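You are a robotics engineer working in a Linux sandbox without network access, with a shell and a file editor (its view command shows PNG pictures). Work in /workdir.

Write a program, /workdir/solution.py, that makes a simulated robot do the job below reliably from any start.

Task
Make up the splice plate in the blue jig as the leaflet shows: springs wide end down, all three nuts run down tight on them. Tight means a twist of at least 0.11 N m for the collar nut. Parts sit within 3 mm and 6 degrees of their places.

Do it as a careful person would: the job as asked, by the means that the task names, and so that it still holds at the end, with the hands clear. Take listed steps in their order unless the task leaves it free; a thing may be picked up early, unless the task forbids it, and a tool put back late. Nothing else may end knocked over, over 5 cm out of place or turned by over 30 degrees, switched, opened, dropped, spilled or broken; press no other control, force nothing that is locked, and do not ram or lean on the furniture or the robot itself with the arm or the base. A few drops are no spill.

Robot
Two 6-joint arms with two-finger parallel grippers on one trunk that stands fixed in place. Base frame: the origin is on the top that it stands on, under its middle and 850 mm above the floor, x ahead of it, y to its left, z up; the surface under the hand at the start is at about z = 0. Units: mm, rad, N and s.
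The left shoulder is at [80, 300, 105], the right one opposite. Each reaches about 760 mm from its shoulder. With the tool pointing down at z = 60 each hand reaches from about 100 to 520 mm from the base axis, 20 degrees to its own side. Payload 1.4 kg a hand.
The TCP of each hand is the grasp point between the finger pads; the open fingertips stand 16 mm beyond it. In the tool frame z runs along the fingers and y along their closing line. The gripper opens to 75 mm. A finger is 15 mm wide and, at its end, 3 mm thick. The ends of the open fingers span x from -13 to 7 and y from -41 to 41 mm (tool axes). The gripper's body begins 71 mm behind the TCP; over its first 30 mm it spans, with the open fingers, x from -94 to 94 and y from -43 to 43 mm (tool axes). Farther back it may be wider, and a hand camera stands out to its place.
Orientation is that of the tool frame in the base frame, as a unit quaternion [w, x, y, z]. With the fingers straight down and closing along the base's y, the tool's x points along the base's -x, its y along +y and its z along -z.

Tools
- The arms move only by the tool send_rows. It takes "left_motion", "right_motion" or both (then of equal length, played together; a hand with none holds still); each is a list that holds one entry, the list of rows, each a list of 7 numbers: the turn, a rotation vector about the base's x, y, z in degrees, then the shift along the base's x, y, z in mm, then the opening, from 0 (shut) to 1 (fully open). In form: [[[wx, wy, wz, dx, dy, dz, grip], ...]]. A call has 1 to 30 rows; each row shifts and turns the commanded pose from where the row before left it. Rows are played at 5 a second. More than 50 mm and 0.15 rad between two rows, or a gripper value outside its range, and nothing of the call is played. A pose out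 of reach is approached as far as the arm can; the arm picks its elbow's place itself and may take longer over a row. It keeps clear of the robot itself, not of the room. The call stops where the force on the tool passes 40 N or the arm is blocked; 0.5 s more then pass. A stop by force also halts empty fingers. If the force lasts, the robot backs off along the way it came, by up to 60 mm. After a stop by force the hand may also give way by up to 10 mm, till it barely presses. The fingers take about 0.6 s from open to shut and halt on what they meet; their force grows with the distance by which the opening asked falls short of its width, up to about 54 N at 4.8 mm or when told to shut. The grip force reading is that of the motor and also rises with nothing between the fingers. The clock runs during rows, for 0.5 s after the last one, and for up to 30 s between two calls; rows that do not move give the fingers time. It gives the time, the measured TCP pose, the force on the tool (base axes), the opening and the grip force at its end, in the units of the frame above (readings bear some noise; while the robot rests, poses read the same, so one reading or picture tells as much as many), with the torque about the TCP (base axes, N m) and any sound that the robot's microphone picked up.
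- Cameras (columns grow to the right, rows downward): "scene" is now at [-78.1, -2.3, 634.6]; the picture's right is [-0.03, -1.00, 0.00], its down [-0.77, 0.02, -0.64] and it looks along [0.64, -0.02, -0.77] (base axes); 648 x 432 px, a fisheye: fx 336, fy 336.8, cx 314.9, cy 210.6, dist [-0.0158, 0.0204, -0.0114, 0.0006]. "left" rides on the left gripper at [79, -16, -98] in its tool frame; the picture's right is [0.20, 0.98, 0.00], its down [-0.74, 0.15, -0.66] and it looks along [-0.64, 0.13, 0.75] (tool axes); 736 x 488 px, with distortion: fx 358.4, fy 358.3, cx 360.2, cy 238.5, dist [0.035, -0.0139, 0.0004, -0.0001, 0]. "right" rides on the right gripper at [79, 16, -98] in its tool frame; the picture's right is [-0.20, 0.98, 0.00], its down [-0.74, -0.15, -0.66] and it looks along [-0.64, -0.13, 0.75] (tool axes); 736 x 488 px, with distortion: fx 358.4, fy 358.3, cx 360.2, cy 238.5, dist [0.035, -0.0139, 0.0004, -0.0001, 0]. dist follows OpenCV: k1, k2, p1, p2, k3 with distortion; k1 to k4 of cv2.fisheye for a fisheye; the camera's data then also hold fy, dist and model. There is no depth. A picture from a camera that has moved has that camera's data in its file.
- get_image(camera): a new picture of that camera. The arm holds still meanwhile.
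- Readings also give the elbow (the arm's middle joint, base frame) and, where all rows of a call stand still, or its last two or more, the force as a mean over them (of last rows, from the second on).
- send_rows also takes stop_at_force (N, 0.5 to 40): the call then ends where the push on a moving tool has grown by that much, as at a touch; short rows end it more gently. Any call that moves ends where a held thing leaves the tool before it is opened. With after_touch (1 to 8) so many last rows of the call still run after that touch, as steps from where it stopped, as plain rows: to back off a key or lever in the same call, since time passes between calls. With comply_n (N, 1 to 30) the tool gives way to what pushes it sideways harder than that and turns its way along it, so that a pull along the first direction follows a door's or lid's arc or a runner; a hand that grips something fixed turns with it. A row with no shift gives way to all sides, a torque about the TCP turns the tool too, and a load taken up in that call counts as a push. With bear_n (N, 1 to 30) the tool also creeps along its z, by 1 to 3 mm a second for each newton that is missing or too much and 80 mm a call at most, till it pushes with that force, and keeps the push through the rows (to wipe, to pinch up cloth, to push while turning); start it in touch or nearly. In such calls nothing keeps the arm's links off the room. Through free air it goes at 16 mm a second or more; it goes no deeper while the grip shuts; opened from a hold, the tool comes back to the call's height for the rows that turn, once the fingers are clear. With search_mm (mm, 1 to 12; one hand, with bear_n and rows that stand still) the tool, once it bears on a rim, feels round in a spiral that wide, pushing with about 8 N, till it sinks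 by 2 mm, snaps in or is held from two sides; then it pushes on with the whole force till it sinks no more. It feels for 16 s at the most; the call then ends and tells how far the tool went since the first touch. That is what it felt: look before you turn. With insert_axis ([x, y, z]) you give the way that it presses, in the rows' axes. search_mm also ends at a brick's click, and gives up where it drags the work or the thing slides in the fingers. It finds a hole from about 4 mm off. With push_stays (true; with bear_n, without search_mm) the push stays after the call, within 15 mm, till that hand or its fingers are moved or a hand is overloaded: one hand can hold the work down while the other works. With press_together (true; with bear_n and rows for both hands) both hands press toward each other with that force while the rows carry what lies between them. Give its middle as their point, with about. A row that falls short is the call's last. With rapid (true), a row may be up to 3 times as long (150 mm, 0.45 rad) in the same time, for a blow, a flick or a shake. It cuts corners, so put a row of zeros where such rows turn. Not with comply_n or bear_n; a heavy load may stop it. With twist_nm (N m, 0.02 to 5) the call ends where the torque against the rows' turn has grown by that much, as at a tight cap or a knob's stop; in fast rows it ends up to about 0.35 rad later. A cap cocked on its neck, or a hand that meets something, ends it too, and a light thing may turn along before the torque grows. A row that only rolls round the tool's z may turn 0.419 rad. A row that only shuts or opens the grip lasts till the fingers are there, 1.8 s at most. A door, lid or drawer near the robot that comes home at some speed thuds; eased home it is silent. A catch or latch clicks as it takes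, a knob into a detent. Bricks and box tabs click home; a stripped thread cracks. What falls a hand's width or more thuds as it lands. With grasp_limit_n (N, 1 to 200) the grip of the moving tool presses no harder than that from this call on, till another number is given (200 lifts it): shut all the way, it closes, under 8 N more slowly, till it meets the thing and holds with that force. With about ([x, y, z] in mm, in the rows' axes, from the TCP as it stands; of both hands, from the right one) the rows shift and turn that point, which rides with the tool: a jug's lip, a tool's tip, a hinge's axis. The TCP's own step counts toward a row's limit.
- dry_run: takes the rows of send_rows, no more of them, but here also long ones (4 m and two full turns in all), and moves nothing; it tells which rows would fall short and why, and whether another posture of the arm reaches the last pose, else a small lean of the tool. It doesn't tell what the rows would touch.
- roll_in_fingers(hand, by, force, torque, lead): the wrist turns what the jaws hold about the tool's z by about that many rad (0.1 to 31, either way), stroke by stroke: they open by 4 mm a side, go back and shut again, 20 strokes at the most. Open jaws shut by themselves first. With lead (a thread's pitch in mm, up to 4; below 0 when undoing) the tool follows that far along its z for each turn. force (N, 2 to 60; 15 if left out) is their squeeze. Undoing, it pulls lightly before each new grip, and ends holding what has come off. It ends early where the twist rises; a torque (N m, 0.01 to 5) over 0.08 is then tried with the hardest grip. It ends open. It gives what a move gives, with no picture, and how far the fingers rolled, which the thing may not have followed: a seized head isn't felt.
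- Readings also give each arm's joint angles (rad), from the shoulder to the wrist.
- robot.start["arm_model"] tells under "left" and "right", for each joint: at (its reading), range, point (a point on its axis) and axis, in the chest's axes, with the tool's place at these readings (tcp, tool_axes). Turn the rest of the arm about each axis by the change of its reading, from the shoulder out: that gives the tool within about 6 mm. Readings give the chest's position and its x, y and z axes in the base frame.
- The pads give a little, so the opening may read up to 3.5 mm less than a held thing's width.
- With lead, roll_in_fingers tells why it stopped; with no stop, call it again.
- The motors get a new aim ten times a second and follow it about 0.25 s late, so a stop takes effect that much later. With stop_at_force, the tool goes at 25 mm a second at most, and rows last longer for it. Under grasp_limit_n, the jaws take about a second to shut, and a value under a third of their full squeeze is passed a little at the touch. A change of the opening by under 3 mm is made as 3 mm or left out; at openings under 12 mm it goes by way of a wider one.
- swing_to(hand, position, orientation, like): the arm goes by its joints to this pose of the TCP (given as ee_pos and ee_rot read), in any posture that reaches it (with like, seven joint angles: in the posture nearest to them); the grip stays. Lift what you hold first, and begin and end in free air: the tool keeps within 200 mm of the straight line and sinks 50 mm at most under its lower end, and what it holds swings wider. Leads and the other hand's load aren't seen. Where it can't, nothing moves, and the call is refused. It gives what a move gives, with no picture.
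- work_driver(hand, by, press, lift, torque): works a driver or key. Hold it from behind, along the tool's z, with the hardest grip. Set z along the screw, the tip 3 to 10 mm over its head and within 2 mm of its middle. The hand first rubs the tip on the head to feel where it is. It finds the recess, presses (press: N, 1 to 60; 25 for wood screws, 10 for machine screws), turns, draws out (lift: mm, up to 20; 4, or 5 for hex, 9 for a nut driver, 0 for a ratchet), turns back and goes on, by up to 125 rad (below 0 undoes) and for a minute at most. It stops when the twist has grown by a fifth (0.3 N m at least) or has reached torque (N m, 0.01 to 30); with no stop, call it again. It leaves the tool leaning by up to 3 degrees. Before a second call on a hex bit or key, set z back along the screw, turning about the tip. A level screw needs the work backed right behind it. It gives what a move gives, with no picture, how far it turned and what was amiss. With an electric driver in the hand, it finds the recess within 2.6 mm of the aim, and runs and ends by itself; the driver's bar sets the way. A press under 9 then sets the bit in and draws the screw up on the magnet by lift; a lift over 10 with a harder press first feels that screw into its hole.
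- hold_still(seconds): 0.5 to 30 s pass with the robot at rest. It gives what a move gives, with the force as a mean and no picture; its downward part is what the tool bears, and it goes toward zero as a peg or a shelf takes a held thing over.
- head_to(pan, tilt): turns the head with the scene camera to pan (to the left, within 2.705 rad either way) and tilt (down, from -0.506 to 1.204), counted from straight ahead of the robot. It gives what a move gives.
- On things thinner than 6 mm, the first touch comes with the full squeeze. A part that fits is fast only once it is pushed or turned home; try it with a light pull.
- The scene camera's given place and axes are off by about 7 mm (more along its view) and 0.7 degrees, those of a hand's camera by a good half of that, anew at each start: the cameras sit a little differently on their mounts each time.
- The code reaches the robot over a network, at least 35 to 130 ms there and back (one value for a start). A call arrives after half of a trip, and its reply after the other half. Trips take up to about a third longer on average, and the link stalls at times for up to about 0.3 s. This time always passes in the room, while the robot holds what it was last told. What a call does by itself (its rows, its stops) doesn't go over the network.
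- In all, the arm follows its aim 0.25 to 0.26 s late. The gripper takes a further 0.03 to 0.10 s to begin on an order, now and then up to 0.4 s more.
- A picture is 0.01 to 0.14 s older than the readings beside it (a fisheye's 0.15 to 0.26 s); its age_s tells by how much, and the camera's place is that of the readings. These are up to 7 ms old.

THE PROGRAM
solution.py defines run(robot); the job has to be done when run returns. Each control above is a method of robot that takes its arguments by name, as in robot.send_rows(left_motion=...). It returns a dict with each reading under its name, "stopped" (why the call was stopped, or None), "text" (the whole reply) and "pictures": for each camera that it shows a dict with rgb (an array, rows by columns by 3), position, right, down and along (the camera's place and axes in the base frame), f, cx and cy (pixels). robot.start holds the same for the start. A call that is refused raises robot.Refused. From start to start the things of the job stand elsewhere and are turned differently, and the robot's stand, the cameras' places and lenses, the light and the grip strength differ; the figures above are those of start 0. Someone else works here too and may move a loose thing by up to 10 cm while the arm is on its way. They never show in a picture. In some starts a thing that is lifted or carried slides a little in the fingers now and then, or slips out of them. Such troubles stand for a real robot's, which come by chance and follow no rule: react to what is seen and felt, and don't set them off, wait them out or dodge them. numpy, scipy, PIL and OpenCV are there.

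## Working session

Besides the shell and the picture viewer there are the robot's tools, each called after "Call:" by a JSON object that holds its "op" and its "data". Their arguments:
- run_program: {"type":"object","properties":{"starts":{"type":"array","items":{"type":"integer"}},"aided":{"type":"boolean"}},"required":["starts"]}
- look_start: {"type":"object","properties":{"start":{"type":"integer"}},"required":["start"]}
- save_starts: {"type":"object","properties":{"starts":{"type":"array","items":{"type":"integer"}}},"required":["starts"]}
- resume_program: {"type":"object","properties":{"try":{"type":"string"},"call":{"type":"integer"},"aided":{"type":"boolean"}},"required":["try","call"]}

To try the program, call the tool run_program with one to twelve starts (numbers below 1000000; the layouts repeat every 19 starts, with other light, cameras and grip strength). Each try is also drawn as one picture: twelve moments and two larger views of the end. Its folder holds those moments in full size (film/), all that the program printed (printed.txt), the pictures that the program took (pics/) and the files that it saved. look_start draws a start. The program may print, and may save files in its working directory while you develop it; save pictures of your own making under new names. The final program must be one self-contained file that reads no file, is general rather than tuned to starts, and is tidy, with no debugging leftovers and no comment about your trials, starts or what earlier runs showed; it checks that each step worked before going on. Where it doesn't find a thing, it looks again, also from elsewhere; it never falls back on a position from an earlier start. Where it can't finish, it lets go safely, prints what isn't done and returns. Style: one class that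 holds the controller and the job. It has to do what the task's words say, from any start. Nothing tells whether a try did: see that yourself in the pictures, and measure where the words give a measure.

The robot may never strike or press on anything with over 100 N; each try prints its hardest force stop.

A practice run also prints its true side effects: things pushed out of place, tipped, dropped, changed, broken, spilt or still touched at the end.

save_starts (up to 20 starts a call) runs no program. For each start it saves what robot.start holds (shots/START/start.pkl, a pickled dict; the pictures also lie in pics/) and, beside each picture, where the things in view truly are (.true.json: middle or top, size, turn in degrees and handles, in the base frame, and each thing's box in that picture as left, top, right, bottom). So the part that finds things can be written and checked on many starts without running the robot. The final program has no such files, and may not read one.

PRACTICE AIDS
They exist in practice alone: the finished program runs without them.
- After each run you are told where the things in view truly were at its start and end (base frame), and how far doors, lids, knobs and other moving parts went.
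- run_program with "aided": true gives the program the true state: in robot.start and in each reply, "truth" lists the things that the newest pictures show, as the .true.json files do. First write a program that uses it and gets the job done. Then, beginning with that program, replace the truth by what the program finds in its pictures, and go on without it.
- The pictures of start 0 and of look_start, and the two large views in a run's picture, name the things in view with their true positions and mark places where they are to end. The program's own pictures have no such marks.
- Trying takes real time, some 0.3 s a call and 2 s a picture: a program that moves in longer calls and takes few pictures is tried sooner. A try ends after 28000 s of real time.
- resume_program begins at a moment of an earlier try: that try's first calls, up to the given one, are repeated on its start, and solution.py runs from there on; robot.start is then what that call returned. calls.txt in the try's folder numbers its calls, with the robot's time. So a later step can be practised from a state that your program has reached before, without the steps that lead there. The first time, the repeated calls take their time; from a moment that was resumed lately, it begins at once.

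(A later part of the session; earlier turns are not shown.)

```bash
cd /workdir && cat src/10_geometry.py src/20_shapes.py src/25_parts.py
```

```text
"""Make up the splice plate in the blue jig: bolts, plate, washers, springs, nuts.

Everything is planned in the jig's frame: the origin lies on the bench under the middle pocket,
x points to the leaflet, y along the jig and z up. Lengths are in mm, angles in degrees unless
they are joint angles, and poses are 4 x 4 matrices. The arms' readings are several mm and degrees
off, so a joint-space correction is learned from the hand cameras' views of the jig and the board,
and every part is measured by fitting its outline to a close picture before it is gripped or set in.
"""
from contextlib import suppress
from functools import lru_cache, partial
from itertools import groupby, product
from types import SimpleNamespace

import cv2
import numpy as np
from scipy.spatial.transform import Rotation

EX, EY, EZ = np.eye(3)


# ------------------------------------------------------------------------------------- geometry

def turn(axis, degrees):
    """The rotation matrix for a turn about a unit axis."""
    return Rotation.from_rotvec(np.multiply(axis, degrees), degrees=True).as_matrix()


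def pose_of(position=(0, 0, 0), rotation=np.eye(3)):
    pose = np.eye(4)
    pose[:3, :3], pose[:3, 3] = rotation, position
    return pose


def inverse(pose):
    return pose_of(-pose[:3, 3] @ pose[:3, :3], pose[:3, :3].T)


def apply(pose, points):
    return np.asarray(points, float) @ pose[:3, :3].T + pose[:3, 3]


def shifted(pose, shift):
    return pose_of(pose[:3, 3] + shift, pose[:3, :3])


def backed(pose, distance):
    """A tool pose drawn back along its fingers."""
    return shifted(pose, -distance * pose[:3, 2])


def nudged(pose, step):
    """The pose after a step: a shift and a rotation vector about the pose's own origin."""
    return pose_of(pose[:3, 3] + step[:3], turn(step[3:], 1) @ pose[:3, :3])


def step_between(start, end):
    rotation = Rotation.from_matrix(end[:3, :3] @ start[:3, :3].T)
    return np.r_[end[:3, 3] - start[:3, 3], rotation.as_rotvec(degrees=True)]


def unit(vectors):
    return vectors / np.maximum(np.linalg.norm(vectors, axis=-1, keepdims=True), 1e-9)


def lean_of(pose):
    """How far the pose's z axis is from straight up."""
    return np.degrees(np.arccos(np.clip(pose[2, 2], -1, 1)))


def bearing(vector):
    return np.degrees(np.arctan2(vector[1], vector[0]))


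def wrapped(degrees, period=360):
    return (degrees + period / 2) % period - period / 2


def gap(first, second):
    """The level distance between two poses."""
    return np.linalg.norm(first[:2, 3] - second[:2, 3])


# --------------------------------------------------------------------------------------- shapes
# An edge list has a row for each point on an edge: its place and the edge's direction there.
# A solid is a function that tells how far points lie outside a body (below zero inside it).

def polyline(corners, spacing, closed=False):
    corners = np.array(corners, float)
    rows = []
    for start, end in zip(corners, np.roll(corners, -1, 0) if closed else corners[1:]):
        count = max(1, round(np.linalg.norm(end - start) / spacing))
        along = (np.arange(count)[:, None] + 0.5) / count
        rows.append(np.c_[start + along * (end - start), np.tile(unit(end - start), (count, 1))])
    return np.vstack(rows)


def rectangle(x, y, half_x, half_y, z, spacing):
    """A level rectangle, anticlockwise seen from above."""
    return polyline([(x + i * half_x, y + j * half_y, z) for i, j in ((-1, -1), (1, -1), (1, 1), (-1, 1))],
                    spacing, closed=True)


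def circle(radius, z, count):
    angle = np.arange(count) * 2 * np.pi / count
    cos, sin, zero = np.cos(angle), np.sin(angle), np.zeros(count)
    return np.c_[radius * cos, radius * sin, zero + z, -sin, cos, zero]


def flanks(radius, bottom, top, eye, spacing=2.0):
    """The two lines that bound an upright cylinder as seen from the eye."""
    angles = np.arctan2(eye[1], eye[0]) + np.array([-1, 1]) * np.arccos(min(1, radius / (np.hypot(*eye[:2]) + 1e-6)))
    return np.vstack([polyline([(radius * np.cos(angle), radius * np.sin(angle), z) for z in (bottom, top)], spacing)
                      for angle in angles])


def placed(pose, edges):
    return np.c_[apply(pose, edges[:, :3]), edges[:, 3:] @ pose[:3, :3].T]


def box(points, half_x, half_y, bottom, top, x=0.0, y=0.0):
    return np.maximum(np.maximum(np.abs(points[..., 0] - x) - half_x, np.abs(points[..., 1] - y) - half_y),
                      np.maximum(bottom - points[..., 2], points[..., 2] - top))


def tube(points, outer, inner, bottom, top):
    radius = np.hypot(points[..., 0], points[..., 1])
    return np.maximum(np.maximum(radius - outer, inner - radius),
                      np.maximum(bottom - points[..., 2], points[..., 2] - top))


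def unhidden(edges, eye, solid, depth):
    """The edges whose line of sight to the eye does not pass through a solid within depth."""
    path = edges[:, None, :3] + np.geomspace(0.8, depth, 22)[:, None] * unit(eye - edges[:, :3])[:, None]
    return edges[solid(path).min(1) > -0.25]


# The fixtures.

BOARD_TOP, JIG_TOP, FRAME_TOP, POCKET_FLOOR, PITCH = 12.0, 27.8, 36.0, 26.0, 100.0
BOLT_TOP, PLATE_SEAT = POCKET_FLOOR + 52, 37.0
BOARD_X, BOARD_Y = (-100.0, 290.0), 425.0
POCKETS = (PITCH, 0.0, -PITCH)
STRIP_TOP, BLOCK_TOP, BATTEN_TOP = 18.0, 21.0, 24.0
GROUND_HEIGHTS = (0.0, BOARD_TOP, STRIP_TOP, BLOCK_TOP, POCKET_FLOOR + 1, BATTEN_TOP + 6, FRAME_TOP, PLATE_SEAT + 6)
# The wooden blocks, battens and strips that are fixed to the board: x, y, half sizes and top.
RESTS = ([(0, y, 24, 10, BLOCK_TOP) for y in (-255, -320, -385)] + [(0, y, 34, 6, BATTEN_TOP) for y in (233, 353)]
         + [(x, 320, 3, 90, STRIP_TOP) for x in (90.5, 109.5)])
# The fixtures' rounded edges show this far below their tops.
BEVEL = 1.2
LEAFLET_FOOT, LEAFLET_BACK, LEAFLET_SIDE, LEAFLET_TOP, LEAFLET_SLOPE = 96.0, 290.0, 210.0, 277.0, 0.506


def leaflet_solid(points):
    x, y, z = np.moveaxis(points, -1, 0)
    front = (LEAFLET_FOOT + LEAFLET_SLOPE * (z - BOARD_TOP) - x) / np.hypot(1, LEAFLET_SLOPE)
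    return np.maximum(np.maximum(np.abs(y) - LEAFLET_SIDE, z - LEAFLET_TOP), np.maximum(x - LEAFLET_BACK, front))


def jig_solid(points):
    frames = [np.maximum(box(points, 20, 30, 0, FRAME_TOP, y=y), -box(points, 7, 18, POCKET_FLOOR, 99, y=y))
              for y in POCKETS]
    return np.min([box(points, 35.4, 135, 0, POCKET_FLOOR + 1), *frames], 0)


def board_solid(points):
    return np.minimum(points[..., 2], box(points, np.ptp(BOARD_X) / 2, BOARD_Y, -99, BOARD_TOP, np.mean(BOARD_X)))


def about_board(points):
    """The space over and round the board in which loose parts are looked for."""
    return box(points, np.ptp(BOARD_X) / 2 + 50, BOARD_Y + 90, -999, 999, np.mean(BOARD_X) - 28)


def clutter_solid(points):
    """The rest of the bench, where tools and spare parts lie; beside the leaflet it begins farther out."""
    free = np.minimum(about_board(points), box(points, 108, 615, -999, 999, 203))
    return np.maximum(-free, points[..., 2] - 105)


def rests_solid(points):
    return np.min([box(points, half_x, half_y, 0, top, x, y) for x, y, half_x, half_y, top in RESTS], 0)


def fixtures_solid(points):
    return np.min([board_solid(points), rests_solid(points), jig_solid(points)], 0)


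def board_edges():
    edges = rectangle(np.mean(BOARD_X), 0, np.ptp(BOARD_X) / 2, BOARD_Y, BOARD_TOP - BEVEL, 7)
    return edges[(edges[:, 0] < BOARD_X[1] - 1) | (np.abs(edges[:, 1]) > LEAFLET_SIDE + 40)]


def blue_edges(eye):
    """The borders of the jig's blue as seen from the eye, with the blue to their left."""
    rim = rectangle(0, 0, 35.7, 135, JIG_TOP, 5)
    rim[(np.cross(rim[:, 3:], EZ) * (eye - rim[:, :3])).sum(1) > 0, 2] = BOARD_TOP
    frames = np.vstack([rectangle(0, y, 20.2, 30, FRAME_TOP, 4) for y in POCKETS])
    frames[:, 3:] *= -1
    return placed(pose_of(-EZ * BEVEL), np.vstack([rim, frames]))


def jig_edges():
    edges = [rectangle(0, 0, 35.4, 135, JIG_TOP, 5), rectangle(0, 0, 36, 135, BOARD_TOP, 6)]
    edges += [rectangle(0, y, *size) for y in POCKETS
              for size in ((20.2, 30, FRAME_TOP, 3), (7.95, 18.9, FRAME_TOP, 3), (20, 30, JIG_TOP, 6))]
    return placed(pose_of(-EZ * BEVEL), np.vstack(edges))


def fixture_edges():
    """All that the board and the jig show by themselves."""
    edges = [board_edges(), jig_edges()] + [rectangle(*rest[:4], z, 4) for rest in RESTS for z in (BOARD_TOP, rest[4])]
    edges += [rectangle(0, y, 6.4, 17.4, z, 3) for y in POCKETS for z in (POCKET_FLOOR, FRAME_TOP - 4)]
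    edges += [placed(pose_of((x, y + aside, 0)), circle(3, FRAME_TOP, 8))
              for x, y, aside in product((-14.5, 14.5), POCKETS, (-24, 24))]
    return np.vstack(edges)


# The hand, in the tool frame.

FINGER_Z = np.array([-60.0, -48.0, -30.0, -11.0, 0.0, 15.0, 16.0])
FINGER_OUTER = np.array([24.0, 23.5, 16.1, 8.1, 5.95, 3.3, 3.1])
FINGER_INNER = 3.9 * (16 - FINGER_Z) / 68 - 0.4
FINGER_FAR = np.array([-70.0, -62.0, -46.5, -29.9, -20.3, -4.1, -3.0])
FINGER_NEAR, FINGER_TIP, FULL_OPENING = 7.0, 17.5, 75.0


def finger_edges(opening):
    """The edges of both fingers that their own camera sees."""
    edges, tip = [], FINGER_Z[-1]
    for side in (-1, 1):
        inner, outer = side * (opening / 2 + FINGER_INNER), side * (opening / 2 + FINGER_OUTER)
        near = np.full(len(FINGER_Z), FINGER_NEAR)
        edges += [polyline(np.c_[near, outer, FINGER_Z][1:6], 2.5),
                  polyline(np.c_[near, inner, FINGER_Z][[1, 5]], 3),
                  polyline(np.c_[FINGER_FAR, inner, FINGER_Z][[3, 4, 6]], 2.5),
                  polyline([(FINGER_FAR[-1], inner[-1], tip), (FINGER_NEAR - 2, inner[-1], tip)], 1.5),
                  polyline([(FINGER_NEAR, inner[-1], tip), (FINGER_NEAR, outer[-1], tip)], 1.5)]
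    return np.vstack(edges)


def finger_corners(opening, side):
    """One finger's four long edges, each as a row of points."""
    return np.array([np.c_[x, side * (opening / 2 + y), FINGER_Z]
                     for x in (np.full(len(FINGER_Z), FINGER_NEAR), FINGER_FAR) for y in (FINGER_INNER, FINGER_OUTER)])


def finger_solid(points, opening):
    x, y, z = np.moveaxis(points, -1, 0)
    far, inner, outer = (np.interp(z, FINGER_Z, line) for line in (FINGER_FAR, FINGER_INNER, FINGER_OUTER))
    side = np.abs(y) - opening / 2
    return np.max([z - FINGER_Z[-1], x - FINGER_NEAR, far - x, inner - side, side - outer], 0)


def hand_solid(points, opening):
    return np.min([finger_solid(points, opening), box(points, 52, 43, -200, -64, -42),
                   box(points, 26, 38, -125, -73, 70), box(points, 52, opening / 2 + 26, -80, -58, -42)], 0)


@lru_cache(None)
def hand_points(opening):
    """Points on the fingers, the gripper's body and its camera, to keep them off things."""
    def block(*ranges):
        return np.stack(np.meshgrid(*[np.linspace(*limits) for limits in ranges]), -1).reshape(-1, 3)

    fingers = []
    for z in (FINGER_TIP, 9, 0, -11, -22, -34, -46, -60):
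        far, inner, outer = (np.interp(z, FINGER_Z, line) for line in (FINGER_FAR, FINGER_INNER, FINGER_OUTER))
        across = block((far, FINGER_NEAR, 2 + int((FINGER_NEAR - far) / 13)), (inner, outer, 2), (z, z, 1))
        fingers += [(across + [0, opening / 2, 0]) * [1, side, 1] for side in (-1, 1)]
    return np.vstack(fingers + [block((-94, 10, 7), (-43, 43, 6), (-100, -62, 2)),
                                block((45, 96, 4), (-38, 38, 5), (-125, -73, 2)),
                                block((-78, -8, 2), (-35, 35, 2), (-200, -135, 3))])


# The parts. Each has its origin in the middle of its underside and its z axis upward when it is set in.

def bolt_solid(points):
    return np.minimum(box(points, 16, 5.8, 0, 9.5), tube(points, np.minimum(5.8, 56 - points[..., 2]), -9, 0, 52))


def bolt_edges(eye):
    arc = np.radians(np.linspace(180, 90, 5))
    half = np.vstack([np.c_[6 * np.cos(arc) - 11, 6 * np.sin(arc)], (17, 6)])
    edges = [polyline(np.c_[np.vstack([half, -half]), np.full(12, z)], 2, closed=True) for z in (0, 9.5)]
    edges += [polyline([(*corner, 0), (*corner, 9.5)], 2) for corner in (half[-1], -half[-1])]
    brim = circle(5.9, 49.9, 16)
    brim = brim[brim[:, :2] @ unit(eye - EZ * 50)[:2] < 2]
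    return np.vstack(edges + [flanks(5.9, 13, 50, eye), brim, circle(4.6, 52, 16)])


def plate_solid(points):
    holes = np.min([box(points, 9.2, 6.55, -9, 15, x) for x in POCKETS], 0)
    return np.maximum(box(points, 125, 24, 0, 6), -holes)


def plate_edges(_eye):
    return np.vstack([rectangle(0, 0, 125.2, 24.35, z, 4) for z in (0, 6)]
                     + [rectangle(x, 0, 9.2, 6.55, z, 2) for x in POCKETS for z in (0, 6)])


def washer_solid(points):
    return tube(points, np.interp(points[..., 2], [2.1, 3.1], [18, 17]), 8.4, 0, 2.4)


def washer_edges(_eye):
    return np.vstack([circle(18, 0, 44), circle(18, 2.5, 44), circle(17.3, 3.5, 44), circle(8.4, 0, 28),
                      circle(8.4, 2.6, 28)])


def spring_solid(points):
    return tube(points, 16 - 0.18 * points[..., 2], 13.6 - 0.18 * points[..., 2], 0, 22)


def spring_edges(eye):
    """Those borders of the coil's wire that stand out against the background."""
    turns = np.linspace(0, 4.78, 330)
    radius, z = np.interp(turns, [0, 4.78], [14.85, 10.45]), np.interp(turns, [0.72, 4.06], [1.1, 21.2])
    wire = np.c_[radius * np.cos(2 * np.pi * turns), radius * np.sin(2 * np.pi * turns), z]
    rays, along = unit(wire - eye), unit(wire[2::2] - wire[:-2:2])
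    aside = unit(np.cross(along, rays[1:-1:2]))
    points, along, aside = np.tile(wire[1:-1:2], (2, 1)), np.tile(along, (2, 1)), np.vstack([aside, -aside])
    nearest = np.minimum((unit(points + 1.8 * aside - eye) @ rays.T).max(1), 1)
    free = np.sqrt(2 - 2 * nearest) * np.linalg.norm(points - eye, axis=1) > 1.6
    return np.c_[points + aside, along][free]


def nut_solid(points):
    z = points[..., 2]
    flats = np.abs(points[..., :2] @ [[0, 0.866, 0.866], [1, 0.5, -0.5]]).max(-1) - 9
    bore = np.interp(z, [0, 1, 11.7, 13], [6.2, 5, 5, 6.2])
    return np.minimum(tube(points, np.interp(z, [1, 4.2], [13, 9]), bore, 0, 4.2),
                      np.maximum(flats, tube(points, 22 - np.maximum(z, 11.6), bore, 0, 13)))


def nut_edges(_eye):
    rim = circle(1, 0, 12)[:, :2] * np.tile([10.4, 9.0], 6)[:, None]
    edges = [polyline(np.c_[rim, np.tile(z, 6)], 2, closed=True) for z in ((3.6, 4.2), (11.6, 12.75))]
    edges += [polyline([(*corner, 3.6), (*corner, 11.6)], 2.5) for corner in rim[::2]]
    return np.vstack(edges + [circle(13, 0, 36), circle(13, 1.1, 36), circle(5.05, 11.7, 20), circle(5.05, 1.3, 20)])


def attitudes(*families):
    """The ways a part may lie, from (tilt, step between the tilt's directions, turns about its own axis)."""
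    return [[turn(EZ, direction) @ turn(EX, tilt) @ turn(EZ, own) for direction in range(0, 360, step) for own in turns]
            for tilt, step, turns in families]


def hold(width, step, level, bite, depth, cost=0.0, leans=range(-45, 46, 5)):
    """A way to grip a part across this width, every step degrees round it and at these leans to its axis.

    The level of the part lies a bite behind the fingertips, which go at most depth below that level.
    """
    return SimpleNamespace(width=width, step=step, level=level, bite=bite, depth=depth, cost=cost, leans=leans)


# Each kind of part:
# - looks the same after a turn of repeat degrees, and is squeezed with that many N;
# - lies in one of its attitudes (the first is upright), or propped on something;
# - enters its place at the height mouth, twisted to and fro by twist if it sticks, and rests at seat;
# - is set in with the width of its first hold, and with the tool leaning by most_lean at most;
# - is set right if it then lies more than slack beside its place;
# - comes to stand when let go at one of the tilts rights_from, and lies on its side at the tilt side.

BOLT = SimpleNamespace(
    name='bolt', count=3, solid=bolt_solid, edges=bolt_edges, height=52, repeat=180, squeeze=50,
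    attitudes=attitudes((0, 360, range(0, 180, 12)), (90, 12, [0]), (104, 15, [90])),
    propped=attitudes((72, 20, [0]), (108, 20, [0]), (22, 30, [90])),
    mouth=FRAME_TOP, twist=4, seat=POCKET_FLOOR, most_lean=0, slack=1.7, rights_from=[0], side=90,
    holds=[hold(11.5, 15, 27, 8, 10, 0, range(-100, 101, 5)),
           hold(11.5, 15, 41, 6, 20, 4, [*range(-135, -5, 5), *range(10, 151, 5)])])
PLATE = SimpleNamespace(
    name='plate', count=1, solid=plate_solid, edges=plate_edges, height=6, repeat=180, squeeze=200, attitudes=[],
    mouth=BOLT_TOP, twist=0.7, seat=PLATE_SEAT, most_lean=30, slack=1.8, rights_from=[],
    holds=[hold(48, 180, 3, 6, 8), hold(48, 180, 3, 2.7, 2.7, 6)])
WASHER = SimpleNamespace(
    name='washer', count=3, solid=washer_solid, edges=washer_edges, height=3, repeat=15, squeeze=20,
    attitudes=attitudes((0, 360, [0])), propped=attitudes((22, 40, [0])),
    mouth=BOLT_TOP, twist=0, seat=PLATE_SEAT + 6, most_lean=25, slack=2.4, rights_from=[0], side=None,
    holds=[hold(36, 15, 1.5, 4, 6), hold(36, 15, 1.5, 1.2, 1.2, 6)])
SPRING = SimpleNamespace(
    name='spring', count=3, solid=spring_solid, edges=spring_edges, height=22, repeat=15, squeeze=15,
    attitudes=attitudes((0, 45, [0]), (102, 20, [0, 180]), (180, 60, [0])), propped=attitudes((30, 30, [0, 120, 240])),
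    mouth=BOLT_TOP, twist=0, seat=PLATE_SEAT + 9, most_lean=25, slack=2.1,
    rights_from=[0, 15, -15, 30, -30], side=102, holds=[hold(30, 15, 8, 5, 5.5, 0, range(-175, 181, 5))])
NUT = SimpleNamespace(
    name='nut', count=3, solid=nut_solid, edges=nut_edges, height=13, repeat=60, squeeze=25,
    attitudes=attitudes((0, 360, [0, 15, 30, 45]), (180, 360, [0, 20, 40]), (110, 15, [0])),
    propped=attitudes((37, 30, [0, 30]), (145, 40, [0])),
    mouth=BOLT_TOP, twist=0, seat=BOLT_TOP - 0.5, most_lean=0, rights_from=[0, 20, -20, 40, -40], side=110,
    holds=[hold(19, 60, 8.5, 3.5, 3.8), hold(20, 15, 8.5, 3.5, 3.8, 7),
           hold(26, 30, 0.5, 3.5, 7, 0, [*range(-175, -55, 5), *range(60, 181, 5)])])
PLATE_UNDERSIDE = np.array(list(product(range(-120, 121, 4), range(-20, 21, 5), [0])))
STEPS = (BOLT, PLATE, WASHER, SPRING, NUT)
NOTHING = SimpleNamespace(kind=None, match=0.0)
TRACE, FAINT, FAIR, SURE = 0.26, 0.33, 0.45, 0.55
THREAD_LEAD, NUT_DOWN, TIGHT = 1.75, SPRING.seat + SPRING.height, 0.18


@lru_cache(None)
def outermost(edges_of):
    """The points on a part's edges as seen from two sides."""
    return np.vstack([edges_of(EX * 999)[:, :3], edges_of(EY * 999)[:, :3]])


@lru_cache(None)
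def skin(edges_of):
    """A sparse set of points on a part."""
    points = outermost(edges_of)
    return points[np.unique(np.round(points / 5), axis=0, return_index=True)[1]]


def points_on(thing):
    return apply(thing.pose, skin(thing.kind.edges))


def without(things, one):
    return [thing for thing in things if thing is not one]


def middle(kind, pose):
    return apply(pose, EZ * kind.height / 2)


def clash(thing, other):
    """Whether two things that were seen cannot both be there."""
    if PLATE in (thing.kind, other.kind):
        return thing.kind is other.kind
    return np.linalg.norm(middle(thing.kind, thing.pose) - middle(other.kind, other.pose)) < 21


def on_jig(thing):
    return jig_solid(np.r_[middle(thing.kind, thing.pose)[:2], BOARD_TOP]) < 0


def entry_height(kind):
    """The height of a part's underside below which its pocket or bolt holds it."""
    return max(kind.mouth - 4, kind.seat + 4.5)


def has_entered(thing, place):
    x, y, z = thing.pose[:3, 3]
    return lean_of(thing.pose) < 6 and np.hypot(x, y - place) < 7 and z < entry_height(thing.kind)


def sits(thing, place, leeway):
    """Whether a part other than a nut is home."""
    x, y, z = thing.pose[:3, 3]
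    return (thing.kind is not NUT and has_entered(thing, place) and z < thing.kind.seat + 3
            and np.hypot(x, y - place) < thing.kind.slack + leeway)


def promising(thing):
    """Whether a thing that was seen is worth going on with, rather than looking for another."""
    return thing.failures < 3 or thing.match > SURE


def lowest(kind, pose):
    """The height of a part's lowest point."""
    return apply(pose, outermost(kind.edges))[:, 2].min()
```

```bash
cd /workdir && cat src/30_vision.py src/35_recognise.py
```

```text
# --------------------------------------------------------------------------------------- vision

EDGE_WEIGHT, SIZE_DOUBT = 0.5, 0.013
# The weights of a match for a part that does not stand upright.
FALLEN, PROPPED = 0.95, 0.92


def make_view(picture, pose):
    """A picture with its camera's pose and the maps that outlines are matched against."""
    rgb = np.asarray(picture['rgb'], np.float32)
    log = np.log(cv2.GaussianBlur(rgb, (0, 0), 0.7) + 25)
    gx, gy = cv2.Sobel(log, -1, 1, 0, scale=1 / 8), cv2.Sobel(log, -1, 0, 1, scale=1 / 8)
    energy = (gx * gx + gy * gy).sum(2)
    floor = max(0.02, 3 * np.sqrt(np.median(energy)))
    grain = np.dstack([(gx * gx - gy * gy).sum(2), 2 * (gx * gy).sum(2)]) / (energy + floor ** 2)[..., None]
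    return SimpleNamespace(
        pose=pose, log=log, floor=floor, grain=grain, soft_grain=cv2.GaussianBlur(grain, (0, 0), 1.0),
        focal=np.array([picture['f'], picture.get('fy', picture['f'])]),
        centre=np.array([picture['cx'], picture['cy']]),
        dist=np.array(picture.get('dist', np.zeros(5)), float),
        fisheye=picture.get('model') == 'fisheye', clear=np.ones(log.shape[:2], np.uint8))


def camera_pose(picture):
    axes = np.array([picture['right'], picture['down'], picture['along']], float).T
    return pose_of(picture['position'], Rotation.from_matrix(axes).as_matrix())


def project(view, points):
    """The pixels of points; those far outside the field of view land outside the picture."""
    local = apply(inverse(view.pose), points)
    x, y = (local[..., i] / np.maximum(local[..., 2], 1.0) for i in (0, 1))
    r2 = x * x + y * y
    if view.fisheye:
        radius = np.sqrt(r2) + 1e-9
        angle = np.arctan(radius)
        gain = angle * np.polyval(np.r_[view.dist[3::-1], 1], angle ** 2) / radius
        return np.stack([x * gain, y * gain], -1) * view.focal + view.centre
    k1, k2, p1, p2, k3 = view.dist
    x, y, r2 = np.clip(x, -5, 5), np.clip(y, -5, 5), np.minimum(r2, 2.5)
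    gain = 1 + r2 * (k1 + r2 * (k2 + r2 * k3))
    return np.stack([x * gain + 2 * p1 * x * y + p2 * (r2 + 2 * x * x),
                     y * gain + p1 * (r2 + 2 * y * y) + 2 * p2 * x * y], -1) * view.focal + view.centre


def back_project(view, pixel, height):
    """The point at this height that a hand camera sees at a pixel."""
    matrix = np.array([[view.focal[0], 0, view.centre[0]], [0, view.focal[1], view.centre[1]], EZ])
    ideal = cv2.undistortPoints(np.array([[pixel]], float), matrix, view.dist).ravel()
    ray = view.pose[:3, :3] @ np.r_[ideal, 1]
    return view.pose[:3, 3] + ray * (height - view.pose[2, 3]) / min(ray[2], -1e-3)


def sample(image, pixels):
    """The image's values at a two-dimensional array of pixels; zero outside the image."""
    return cv2.remap(image, pixels.astype(np.float32), None, cv2.INTER_LINEAR)


def in_sight(view, pixels):
    column, row = np.round(pixels).astype(int).T
    height, width = view.clear.shape
    inside = (column > 3) & (column < width - 4) & (row > 3) & (row < height - 4)
    inside[inside] = view.clear[row[inside], column[inside]] > 0
    return inside


def blueness(view):
    return np.clip((view.log[..., 2] - np.maximum(view.log[..., 0], view.log[..., 1]) - 0.08) / 0.25, 0, 1)


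def greenness(view):
    red, green, blue = np.moveaxis(view.log, -1, 0)
    return np.clip(np.minimum(green - red - 0.05, green - blue + 0.03) / 0.12, 0, 1)


def steeliness(view):
    warmth = np.clip((view.log[..., 0] - view.log[..., 2] - 0.25) / 0.2, 0, 1)
    return (1 - np.max([greenness(view), blueness(view), warmth], 0)) * view.clear


def trace(view, edges):
    """The edge points in sight, with their pixels and the edges' normals in the picture."""
    pixels = project(view, edges[:, :3])
    seen = in_sight(view, pixels)
    edges, pixels = edges[seen], pixels[seen]
    along = unit(project(view, edges[:, :3] + 0.5 * edges[:, 3:]) - pixels)
    return edges, pixels, np.c_[-along[:, 1], along[:, 0]]


def grain_match(grain, pixels, normals):
    """For each row of pixels, how well the picture's edges run across the normals (-1 to 1)."""
    values = sample(grain, pixels)
    return values[..., 0] * (normals[:, 0] ** 2 - normals[:, 1] ** 2) + values[..., 1] * 2 * normals.prod(1)


def support(view, edges):
    """How well the edges in sight match the picture: in the mean, and in their worst direction."""
    shown, pixels, normals = trace(view, edges)
    if len(shown) < 8:
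        return 0.0, 0.0
    match = grain_match(view.grain, pixels[None], normals)[0]
    weights = (circle(1, 0, 16)[:8, :2] @ normals.T) ** 4
    return np.array([match.mean(), (weights @ match / (weights.sum(1) + 1)).min()]) * min(1, 0.3 + len(shown) / len(edges))


def find_edges(view, edges, reach, shade=None):
    """Seeks the picture's edge across each edge point, within reach pixels.

    With a shade map the edge must be a step of that map, down toward the right of its direction.
    Returns the points, the distances to the edges found and their gradients by the points' places.
    """
    edges, pixels, normals = trace(view, edges)
    if len(edges) == 0:
        return np.zeros((0, 3)), np.zeros(0), np.zeros((0, 3))
    points = edges[:, :3]
    gradient = np.stack([((project(view, points + 0.2 * axis) - pixels) * normals).sum(1) / 0.2
                         for axis in np.eye(3)], -1)
    offsets = np.arange(-reach - 1.0, reach + 1.1, 0.5 if reach < 6 else 1.0)
    across = pixels[:, None] + offsets[:, None] * normals[:, None]
    image = view.log if shade is None else shade[..., None]
    ahead, aside = 0.8 * normals[:, None], normals[:, None, ::-1] * [1.1, -1.1]
    rise = sum(sample(image, across + k * aside + ahead) - sample(image, across + k * aside - ahead)
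               for k in (-1, 0, 1)) / 4.8
    if shade is None:
        strength, least = np.linalg.norm(rise, axis=2), view.floor
    else:
        strength, least = -np.sign((np.cross(edges[:, 3:], EZ) * gradient).sum(1))[:, None] * rise, 0.08
    before, peak, after = strength[:, :-2], strength[:, 1:-1], strength[:, 2:]
    merit = (np.minimum(peak, 3 * least) * ((peak > before) & (peak >= after) & (peak > least))
             * np.exp(-0.5 * (offsets[1:-1] / (0.7 * reach)) ** 2))
    rows = np.flatnonzero(merit.max(1) > 0)
    best = merit[rows].argmax(1)
    a, b, c = before[rows, best], peak[rows, best], after[rows, best]
    distance = offsets[best + 1] + 0.5 * (offsets[1] - offsets[0]) * (a - c) / (a - 2 * b + c)
    return points[rows], distance, gradient[rows]


def solve_step(found, origin, stiffness, offset, scale):
    """The robust step about origin that brings points onto their edges, and its information.

    The prior has this stiffness (inverse covariance) and lies at minus offset.
    """
    points, distance, gradient = (np.concatenate(column) for column in zip(*found))
    jacobian = np.c_[gradient, np.radians(np.cross(points - origin, gradient))]
    step = np.zeros(6)
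    for _ in range(5):
        weight = EDGE_WEIGHT / max(scale, 1) ** 2 / (1 + ((distance - jacobian @ step) / scale) ** 2) ** 2
        information = jacobian.T * weight @ jacobian
        step = np.linalg.solve(information + stiffness, jacobian.T * weight @ distance - stiffness @ offset)
    return step, information


def fit_pose(views, edges_of, pose, prior, stiffness, reaches=(4, 3, 2, 2)):
    """Refines a pose so that edges_of(view, pose) lies on the pictures' edges."""
    for reach in reaches:
        found = [find_edges(view, edges_of(view, pose), reach) for view in views]
        step, _ = solve_step(found, pose[:3, 3], stiffness, step_between(prior, pose), reach / 2.5)
        pose = nudged(pose, step)
    return pose


def spread(*sigmas, axes=np.eye(3)):
    """The stiffness of a prior with these standard deviations of shift and turn along the axes."""
    frame = np.kron(np.eye(2), axes)
    return frame @ np.diag(1 / np.square(sigmas)) @ frame.T


def best_shifts(view, edges, shifts, grain, count=1):
    """The shifts of a set of edges that match the picture best, each with its match."""
    shown, pixels, normals = trace(view, edges)
    if len(shown) < max(8, 0.3 * len(edges)):
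        return []
    middle = shown[:, :3].mean(0)
    flow = np.stack([project(view, shown[:, :3] + axis) - pixels for axis in np.eye(3)])
    far = project(view, middle + shifts) - project(view, middle)
    near = shifts @ (project(view, middle + np.eye(3)) - project(view, middle))
    moved = pixels + np.tensordot(shifts, flow, 1) + (far - near)[:, None]
    match = grain_match(grain, moved, normals).mean(1)
    best = []
    for _ in range(count):
        index = match.argmax()
        best.append((match[index], shifts[index]))
        match[np.linalg.norm(shifts - shifts[index], axis=1) < 3] = -1
    return best


def shift_grid(radius, step, axes=(EX, EY)):
    line = np.arange(-radius, radius + 1e-6, step) if radius else np.zeros(1)
    grid = np.stack(np.meshgrid(*[line] * len(axes)), -1).reshape(-1, len(axes))
    return grid[np.linalg.norm(grid, axis=1) <= radius + step / 2] @ np.array(axes)


def part_edges(view, kind, pose, screen=None):
    """The edges of a part at this pose that the view's camera can see."""
    eye = apply(inverse(pose), view.pose[:3, 3])
    edges = kind.edges(eye)
    if kind is not SPRING:
        edges = unhidden(edges, eye, kind.solid, 45)
    edges = placed(pose, edges)
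    return edges if screen is None else unhidden(edges, view.pose[:3, 3], screen, 70)


def mean_over(image, region):
    return cv2.filter2D(image, -1, region / region.sum())


def plan_search(view, shades, corners, height, yaws, match_of):
    """The best match and the pose of a flat pattern in maps of a picture, laid out as seen from above."""
    cell = 3.0
    xs, ys = (np.arange(low, high, cell) for low, high in zip(*corners))
    pixels = project(view, np.stack(np.meshgrid(xs, ys, [height], indexing='ij'), -1)[:, :, 0])
    maps, line = [sample(shade, pixels) for shade in shades], np.arange(-55, 56) * cell
    patch = np.stack(np.meshgrid(line, line, [0], indexing='ij'), -1)[:, :, 0]
    best = (0.0, np.eye(4))
    for yaw in yaws:
        match = match_of(patch @ turn(EZ, yaw), *maps)
        row, column = np.unravel_index(match.argmax(), match.shape)
        if match[row, column] > best[0]:
            best = (match[row, column], pose_of((xs[row], ys[column], 0), turn(EZ, yaw)))
    return best


def jig_in(view):
    """How well a picture from afar shows the jig (1 at best), and its frame within the robot's."""
    def match_of(points, blue, green):
        outside = box(points, 36, 135, -99, 99)
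        frames = np.min([box(points, 20, 30, -99, 99, y=y) for y in POCKETS], 0) < 0
        ring = (outside > 3) & (outside < 18)
        return ((mean_over(blue, (outside < 0) & ~frames) - mean_over(blue, ring) - mean_over(blue, frames) / 2)
                * np.sqrt(np.clip(mean_over(green, ring), 0, 1)))

    return plan_search(view, (blueness(view), greenness(view)), ((0, -900), (800, 900)), JIG_TOP - 4,
                       range(-45, 46, 3), match_of)


def plate_in(view, height):
    """How well a picture shows a long steel slab at this height, and its pose."""
    def match_of(points, steel):
        outside = box(points, 125, 24, -99, 99)
        return mean_over(steel, outside < 0) - mean_over(steel, (outside > 3) & (outside < 15))

    match, pose = plan_search(view, [steeliness(view)], ((-200, -560), (290, 560)), height + PLATE.height,
                              range(0, 180, 3), match_of)
    return match, shifted(pose, EZ * height)


def busy_spots(view):
    """Points about the board where the picture has strong edges in all directions, the busiest first."""
    strong = np.clip((np.linalg.norm(view.grain, axis=2) - 0.45) / 0.3, 0, 1) * view.clear
    grain = view.grain * strong[..., None]
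    busy = (cv2.GaussianBlur(np.linalg.norm(grain, axis=2), (0, 0), 11)
            - np.linalg.norm(cv2.GaussianBlur(grain, (0, 0), 11), axis=2))
    peaks = np.argwhere((busy > 0.1) & (busy == cv2.dilate(busy, np.ones((31, 31)))))
    spots = [back_project(view, peak[::-1], 20.0) for peak in sorted(peaks, key=lambda peak: -busy[tuple(peak)])]
    eye = view.pose[:3, 3]
    return [spot for spot in spots if np.linalg.norm(spot - eye) < 350 and about_board(spot) < 0
            and spot[0] < BOARD_X[1] and leaflet_solid(np.linspace(spot, eye, 20)).min() > 0]


def well_seen(view, points):
    """Which of these points a picture shows from near by and with room round them."""
    eye = view.pose[:3, 3]
    framed = np.all([in_sight(view, project(view, points + shift)) for shift in [*shift_grid(25, 25), EZ * 45]], 0)
    unscreened = leaflet_solid(np.linspace(points, eye, 20)).min(0) > 0
    return framed & unscreened & (np.linalg.norm(points - eye, axis=1) < 300)


def hull_mask(view, things):
    """The part of a picture that these things take up."""
    mask = np.zeros_like(view.clear)
    for thing in things:
        cv2.fillConvexPoly(mask, cv2.convexHull(project(view, points_on(thing)).round().astype(np.int32)), 1)
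    return mask


def hushed(view, edges, things):
    """A view in which these known edges and things count for nothing."""
    edges, _, normals = trace(view, edges)
    ends = [project(view, edges[:, :3] + along * edges[:, 3:]).round().astype(int).tolist() for along in (-2, 2)]
    explained = cv2.dilate(hull_mask(view, things), np.ones((7, 7), np.uint8)).astype(np.float32)
    sectors = np.round(np.arctan2(normals[:, 1], normals[:, 0]) * 8 / np.pi) % 8
    for sector in np.unique(sectors):
        band = np.zeros_like(view.clear)
        for index in np.flatnonzero(sectors == sector):
            cv2.line(band, ends[0][index], ends[1][index], 1, 6)
        alike = unit(view.grain) @ [np.cos(sector * np.pi / 4), np.sin(sector * np.pi / 4)]
        explained = np.maximum(explained, band * np.clip((alike - 0.4) / 0.4, 0, 1))
    grain = (view.grain * (1 - explained[..., None])).astype(np.float32)
    return SimpleNamespace(**{**vars(view), 'grain': grain, 'soft_grain': cv2.GaussianBlur(grain, (0, 0), 1.0)})


def resting(view, kind, rotation, spot, height):
    """The pose of a part that lies at this height, with its middle where the camera sees the spot."""
    pose = pose_of((0, 0, 0), rotation)
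    pose[2, 3] = height - lowest(kind, pose)
    centre, ray = middle(kind, pose), spot - view.pose[:3, 3]
    return shifted(pose, spot + ray * (centre[2] - spot[2]) / ray[2] - centre)


def refined(view, kind, pose, sigmas, screen=None, axes=np.eye(3)):
    """A part fitted to the picture from a near pose, with how well it matches (1 at best)."""
    centre = pose_of(EZ * kind.height / 2)

    def edges_of(_view, centred):
        return part_edges(view, kind, centred @ inverse(centre), screen)

    prior, stiffness = pose @ centre, spread(*sigmas, axes=axes)
    pose = fit_pose([view], edges_of, prior, prior, stiffness)
    match = np.mean(support(view, edges_of(view, pose)))
    # A picture tells the distance only by the size, which blur falsifies: lean on the prior for it.
    ray = pose[:3, 3] - view.pose[:3, 3]
    pull = stiffness[:3, :3] @ ray
    pose = shifted(pose, ray * (pull @ (prior - pose)[:3, 3]) / (pull @ ray + 1 / SIZE_DOUBT ** 2))
    return SimpleNamespace(kind=kind, pose=pose @ inverse(centre), match=match, failures=0)


def matches(view, kind, poses, shifts, screen=None):
    """Each pose at the one of these shifts that suits the picture best, the best first."""
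    found = [(match, shifted(pose, shift)) for pose in poses
             for match, shift in best_shifts(view, part_edges(view, kind, pose, screen), shifts, view.soft_grain)]
    return [pose for _, pose in sorted(found, key=lambda item: -item[0])]


def best_of(things):
    return max(things, key=lambda thing: thing.match, default=NOTHING)


def best_fit(view, kind, poses, shifts, sigmas, screen=None, axes=np.eye(3)):
    """The best fit of a part near one of these poses, shifted by one of these shifts."""
    return best_of(refined(view, kind, pose, sigmas, screen, axes)
                   for pose in matches(view, kind, poses, shifts, screen)[:3])


def shown_share(view, thing, screen):
    """How much of a thing's outline is in the picture, and hidden neither by the hand nor by a screen."""
    shown = trace(view, part_edges(view, thing.kind, thing.pose, screen))[0]
    return len(shown) / len(part_edges(view, thing.kind, thing.pose))


def is_bare_board(view, thing):
    """Whether the picture shows mostly the green board where a thing should be."""
    return cv2.mean(greenness(view), hull_mask(view, [thing]))[0] > 0.62


def can_rest(kind, pose, height, ground):
    """Whether the ground has this height under a part, and leaves room for it."""
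    foot = np.r_[middle(kind, pose)[:2], height - 1]
    return ((ground(foot + shift_grid(6, 6)) < 0).any() and (ground(foot + shift_grid(9, 9) + EZ * 3) > 0).any()
            and ground(apply(pose, skin(kind.edges))).min() > -6.5)


def fits_on(view, kind, roughs, heights, ground, weight):
    """A part fitted from rough poses, set on each of the heights where it can rest; its match is weighted."""
    for rough, height in product(roughs, heights):
        pose = resting(view, kind, rough[:3, :3], middle(kind, rough), height)
        if can_rest(kind, pose, height, ground):
            tilt = 0.5 if lean_of(pose) % 180 == 0 else 8 if weight == PROPPED else 3
            thing = refined(view, kind, pose, (3, 3, tilt / 4 + 0.7, tilt, tilt, 15))
            thing.pose = resting(view, kind, thing.pose[:3, :3], middle(kind, thing.pose), height)
            thing.match, thing.weight, thing.rough, thing.height = thing.match * weight, weight, rough, height
            points = points_on(thing)
            propped = ground(points[points[:, 2] > height + 6]).min(initial=99) < 5.5
            if ground(points).min() > -6.5 and (propped or weight != PROPPED):
                yield thing


def polished(view, thing, ground):
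    """A fitted part after a finer search round it."""
    kind, owns = thing.kind, (0, 90, 180, 270) if thing.kind is SPRING else (0, 30) if thing.kind is NUT else [0]
    poses = [resting(view, kind, turn(EZ, yaw) @ thing.rough[:3, :3] @ turn(EZ, own), middle(kind, thing.pose),
                     thing.height) for yaw, own in product((-30, -15, -6, 0, 6, 15, 30), owns)]
    roughs = matches(view, kind, poses, shift_grid(6, 0.8))[:3]
    return best_of([thing, *fits_on(view, kind, roughs, [thing.height], ground, thing.weight)])


def recognise(view, spot, kinds, ground, reach=20):
    """The part of one of these kinds that lies at a spot in the picture, in whatever way."""
    around = spot * [1, 1, 0] + shift_grid(36, 9)
    uneven = any(np.ptp(np.sign(ground(around + EZ * (height + 2)))) for height in GROUND_HEIGHTS)
    families = ([(kind, kind.attitudes[0], 1.0) for kind in kinds]
                + [(kind, family, FALLEN) for kind in kinds for family in kind.attitudes[1:]]
                + [(kind, family, PROPPED) for kind in kinds for family in kind.propped if uneven])
    found = []
    for kind, rotations, weight in families:
        if weight == 1 or best_of(found).match < 0.72:
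            poses = [resting(view, kind, rotation, spot, BOARD_TOP) for rotation in rotations]
            roughs = matches(view, kind, poses, shift_grid(reach + kind.height / 2.5, 1.5))[:2]
            found.append(best_of(fits_on(view, kind, roughs, GROUND_HEIGHTS, ground, weight)))
    least = max(0.2, best_of(found).match - 0.2)
    found = sorted((thing for thing in found if thing.match > least), key=lambda thing: -thing.match)[:5]
    found = [polished(view, thing, ground) for thing in found if not is_bare_board(view, thing)]
    # Of fits that match about as well, the one that accounts for more of the picture's edges is right.
    strong = np.clip((np.linalg.norm(view.grain, axis=2) - 0.45) / 0.3, 0, 1) * view.clear
    covered = [strong[hull_mask(view, [thing]) > 0].sum() + 1 for thing in found]
    merits = [thing.match + 0.3 * cover / max(covered) for thing, cover in zip(found, covered)]
    return found[np.argmax(merits)] if found else NOTHING


def find_plate(view):
    """The plate where it lies level in a picture."""
    found = []
    for height in (BATTEN_TOP, STRIP_TOP, BOARD_TOP, FRAME_TOP):
        match, pose = plate_in(view, height)
        if match > 0.35:
            poses = [nudged(pose, np.r_[0, 0, 0, 0, 0, yaw]) for yaw in (-3, 0, 3)]
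            plate = best_fit(view, PLATE, poses, shift_grid(13, 1), (3, 3, 1, 0.7, 0.7, 15))
            if plate.kind and abs(fixtures_solid(apply(plate.pose, PLATE_UNDERSIDE)).min()) < 3:
                found.append(plate)
    return best_of(found)
```

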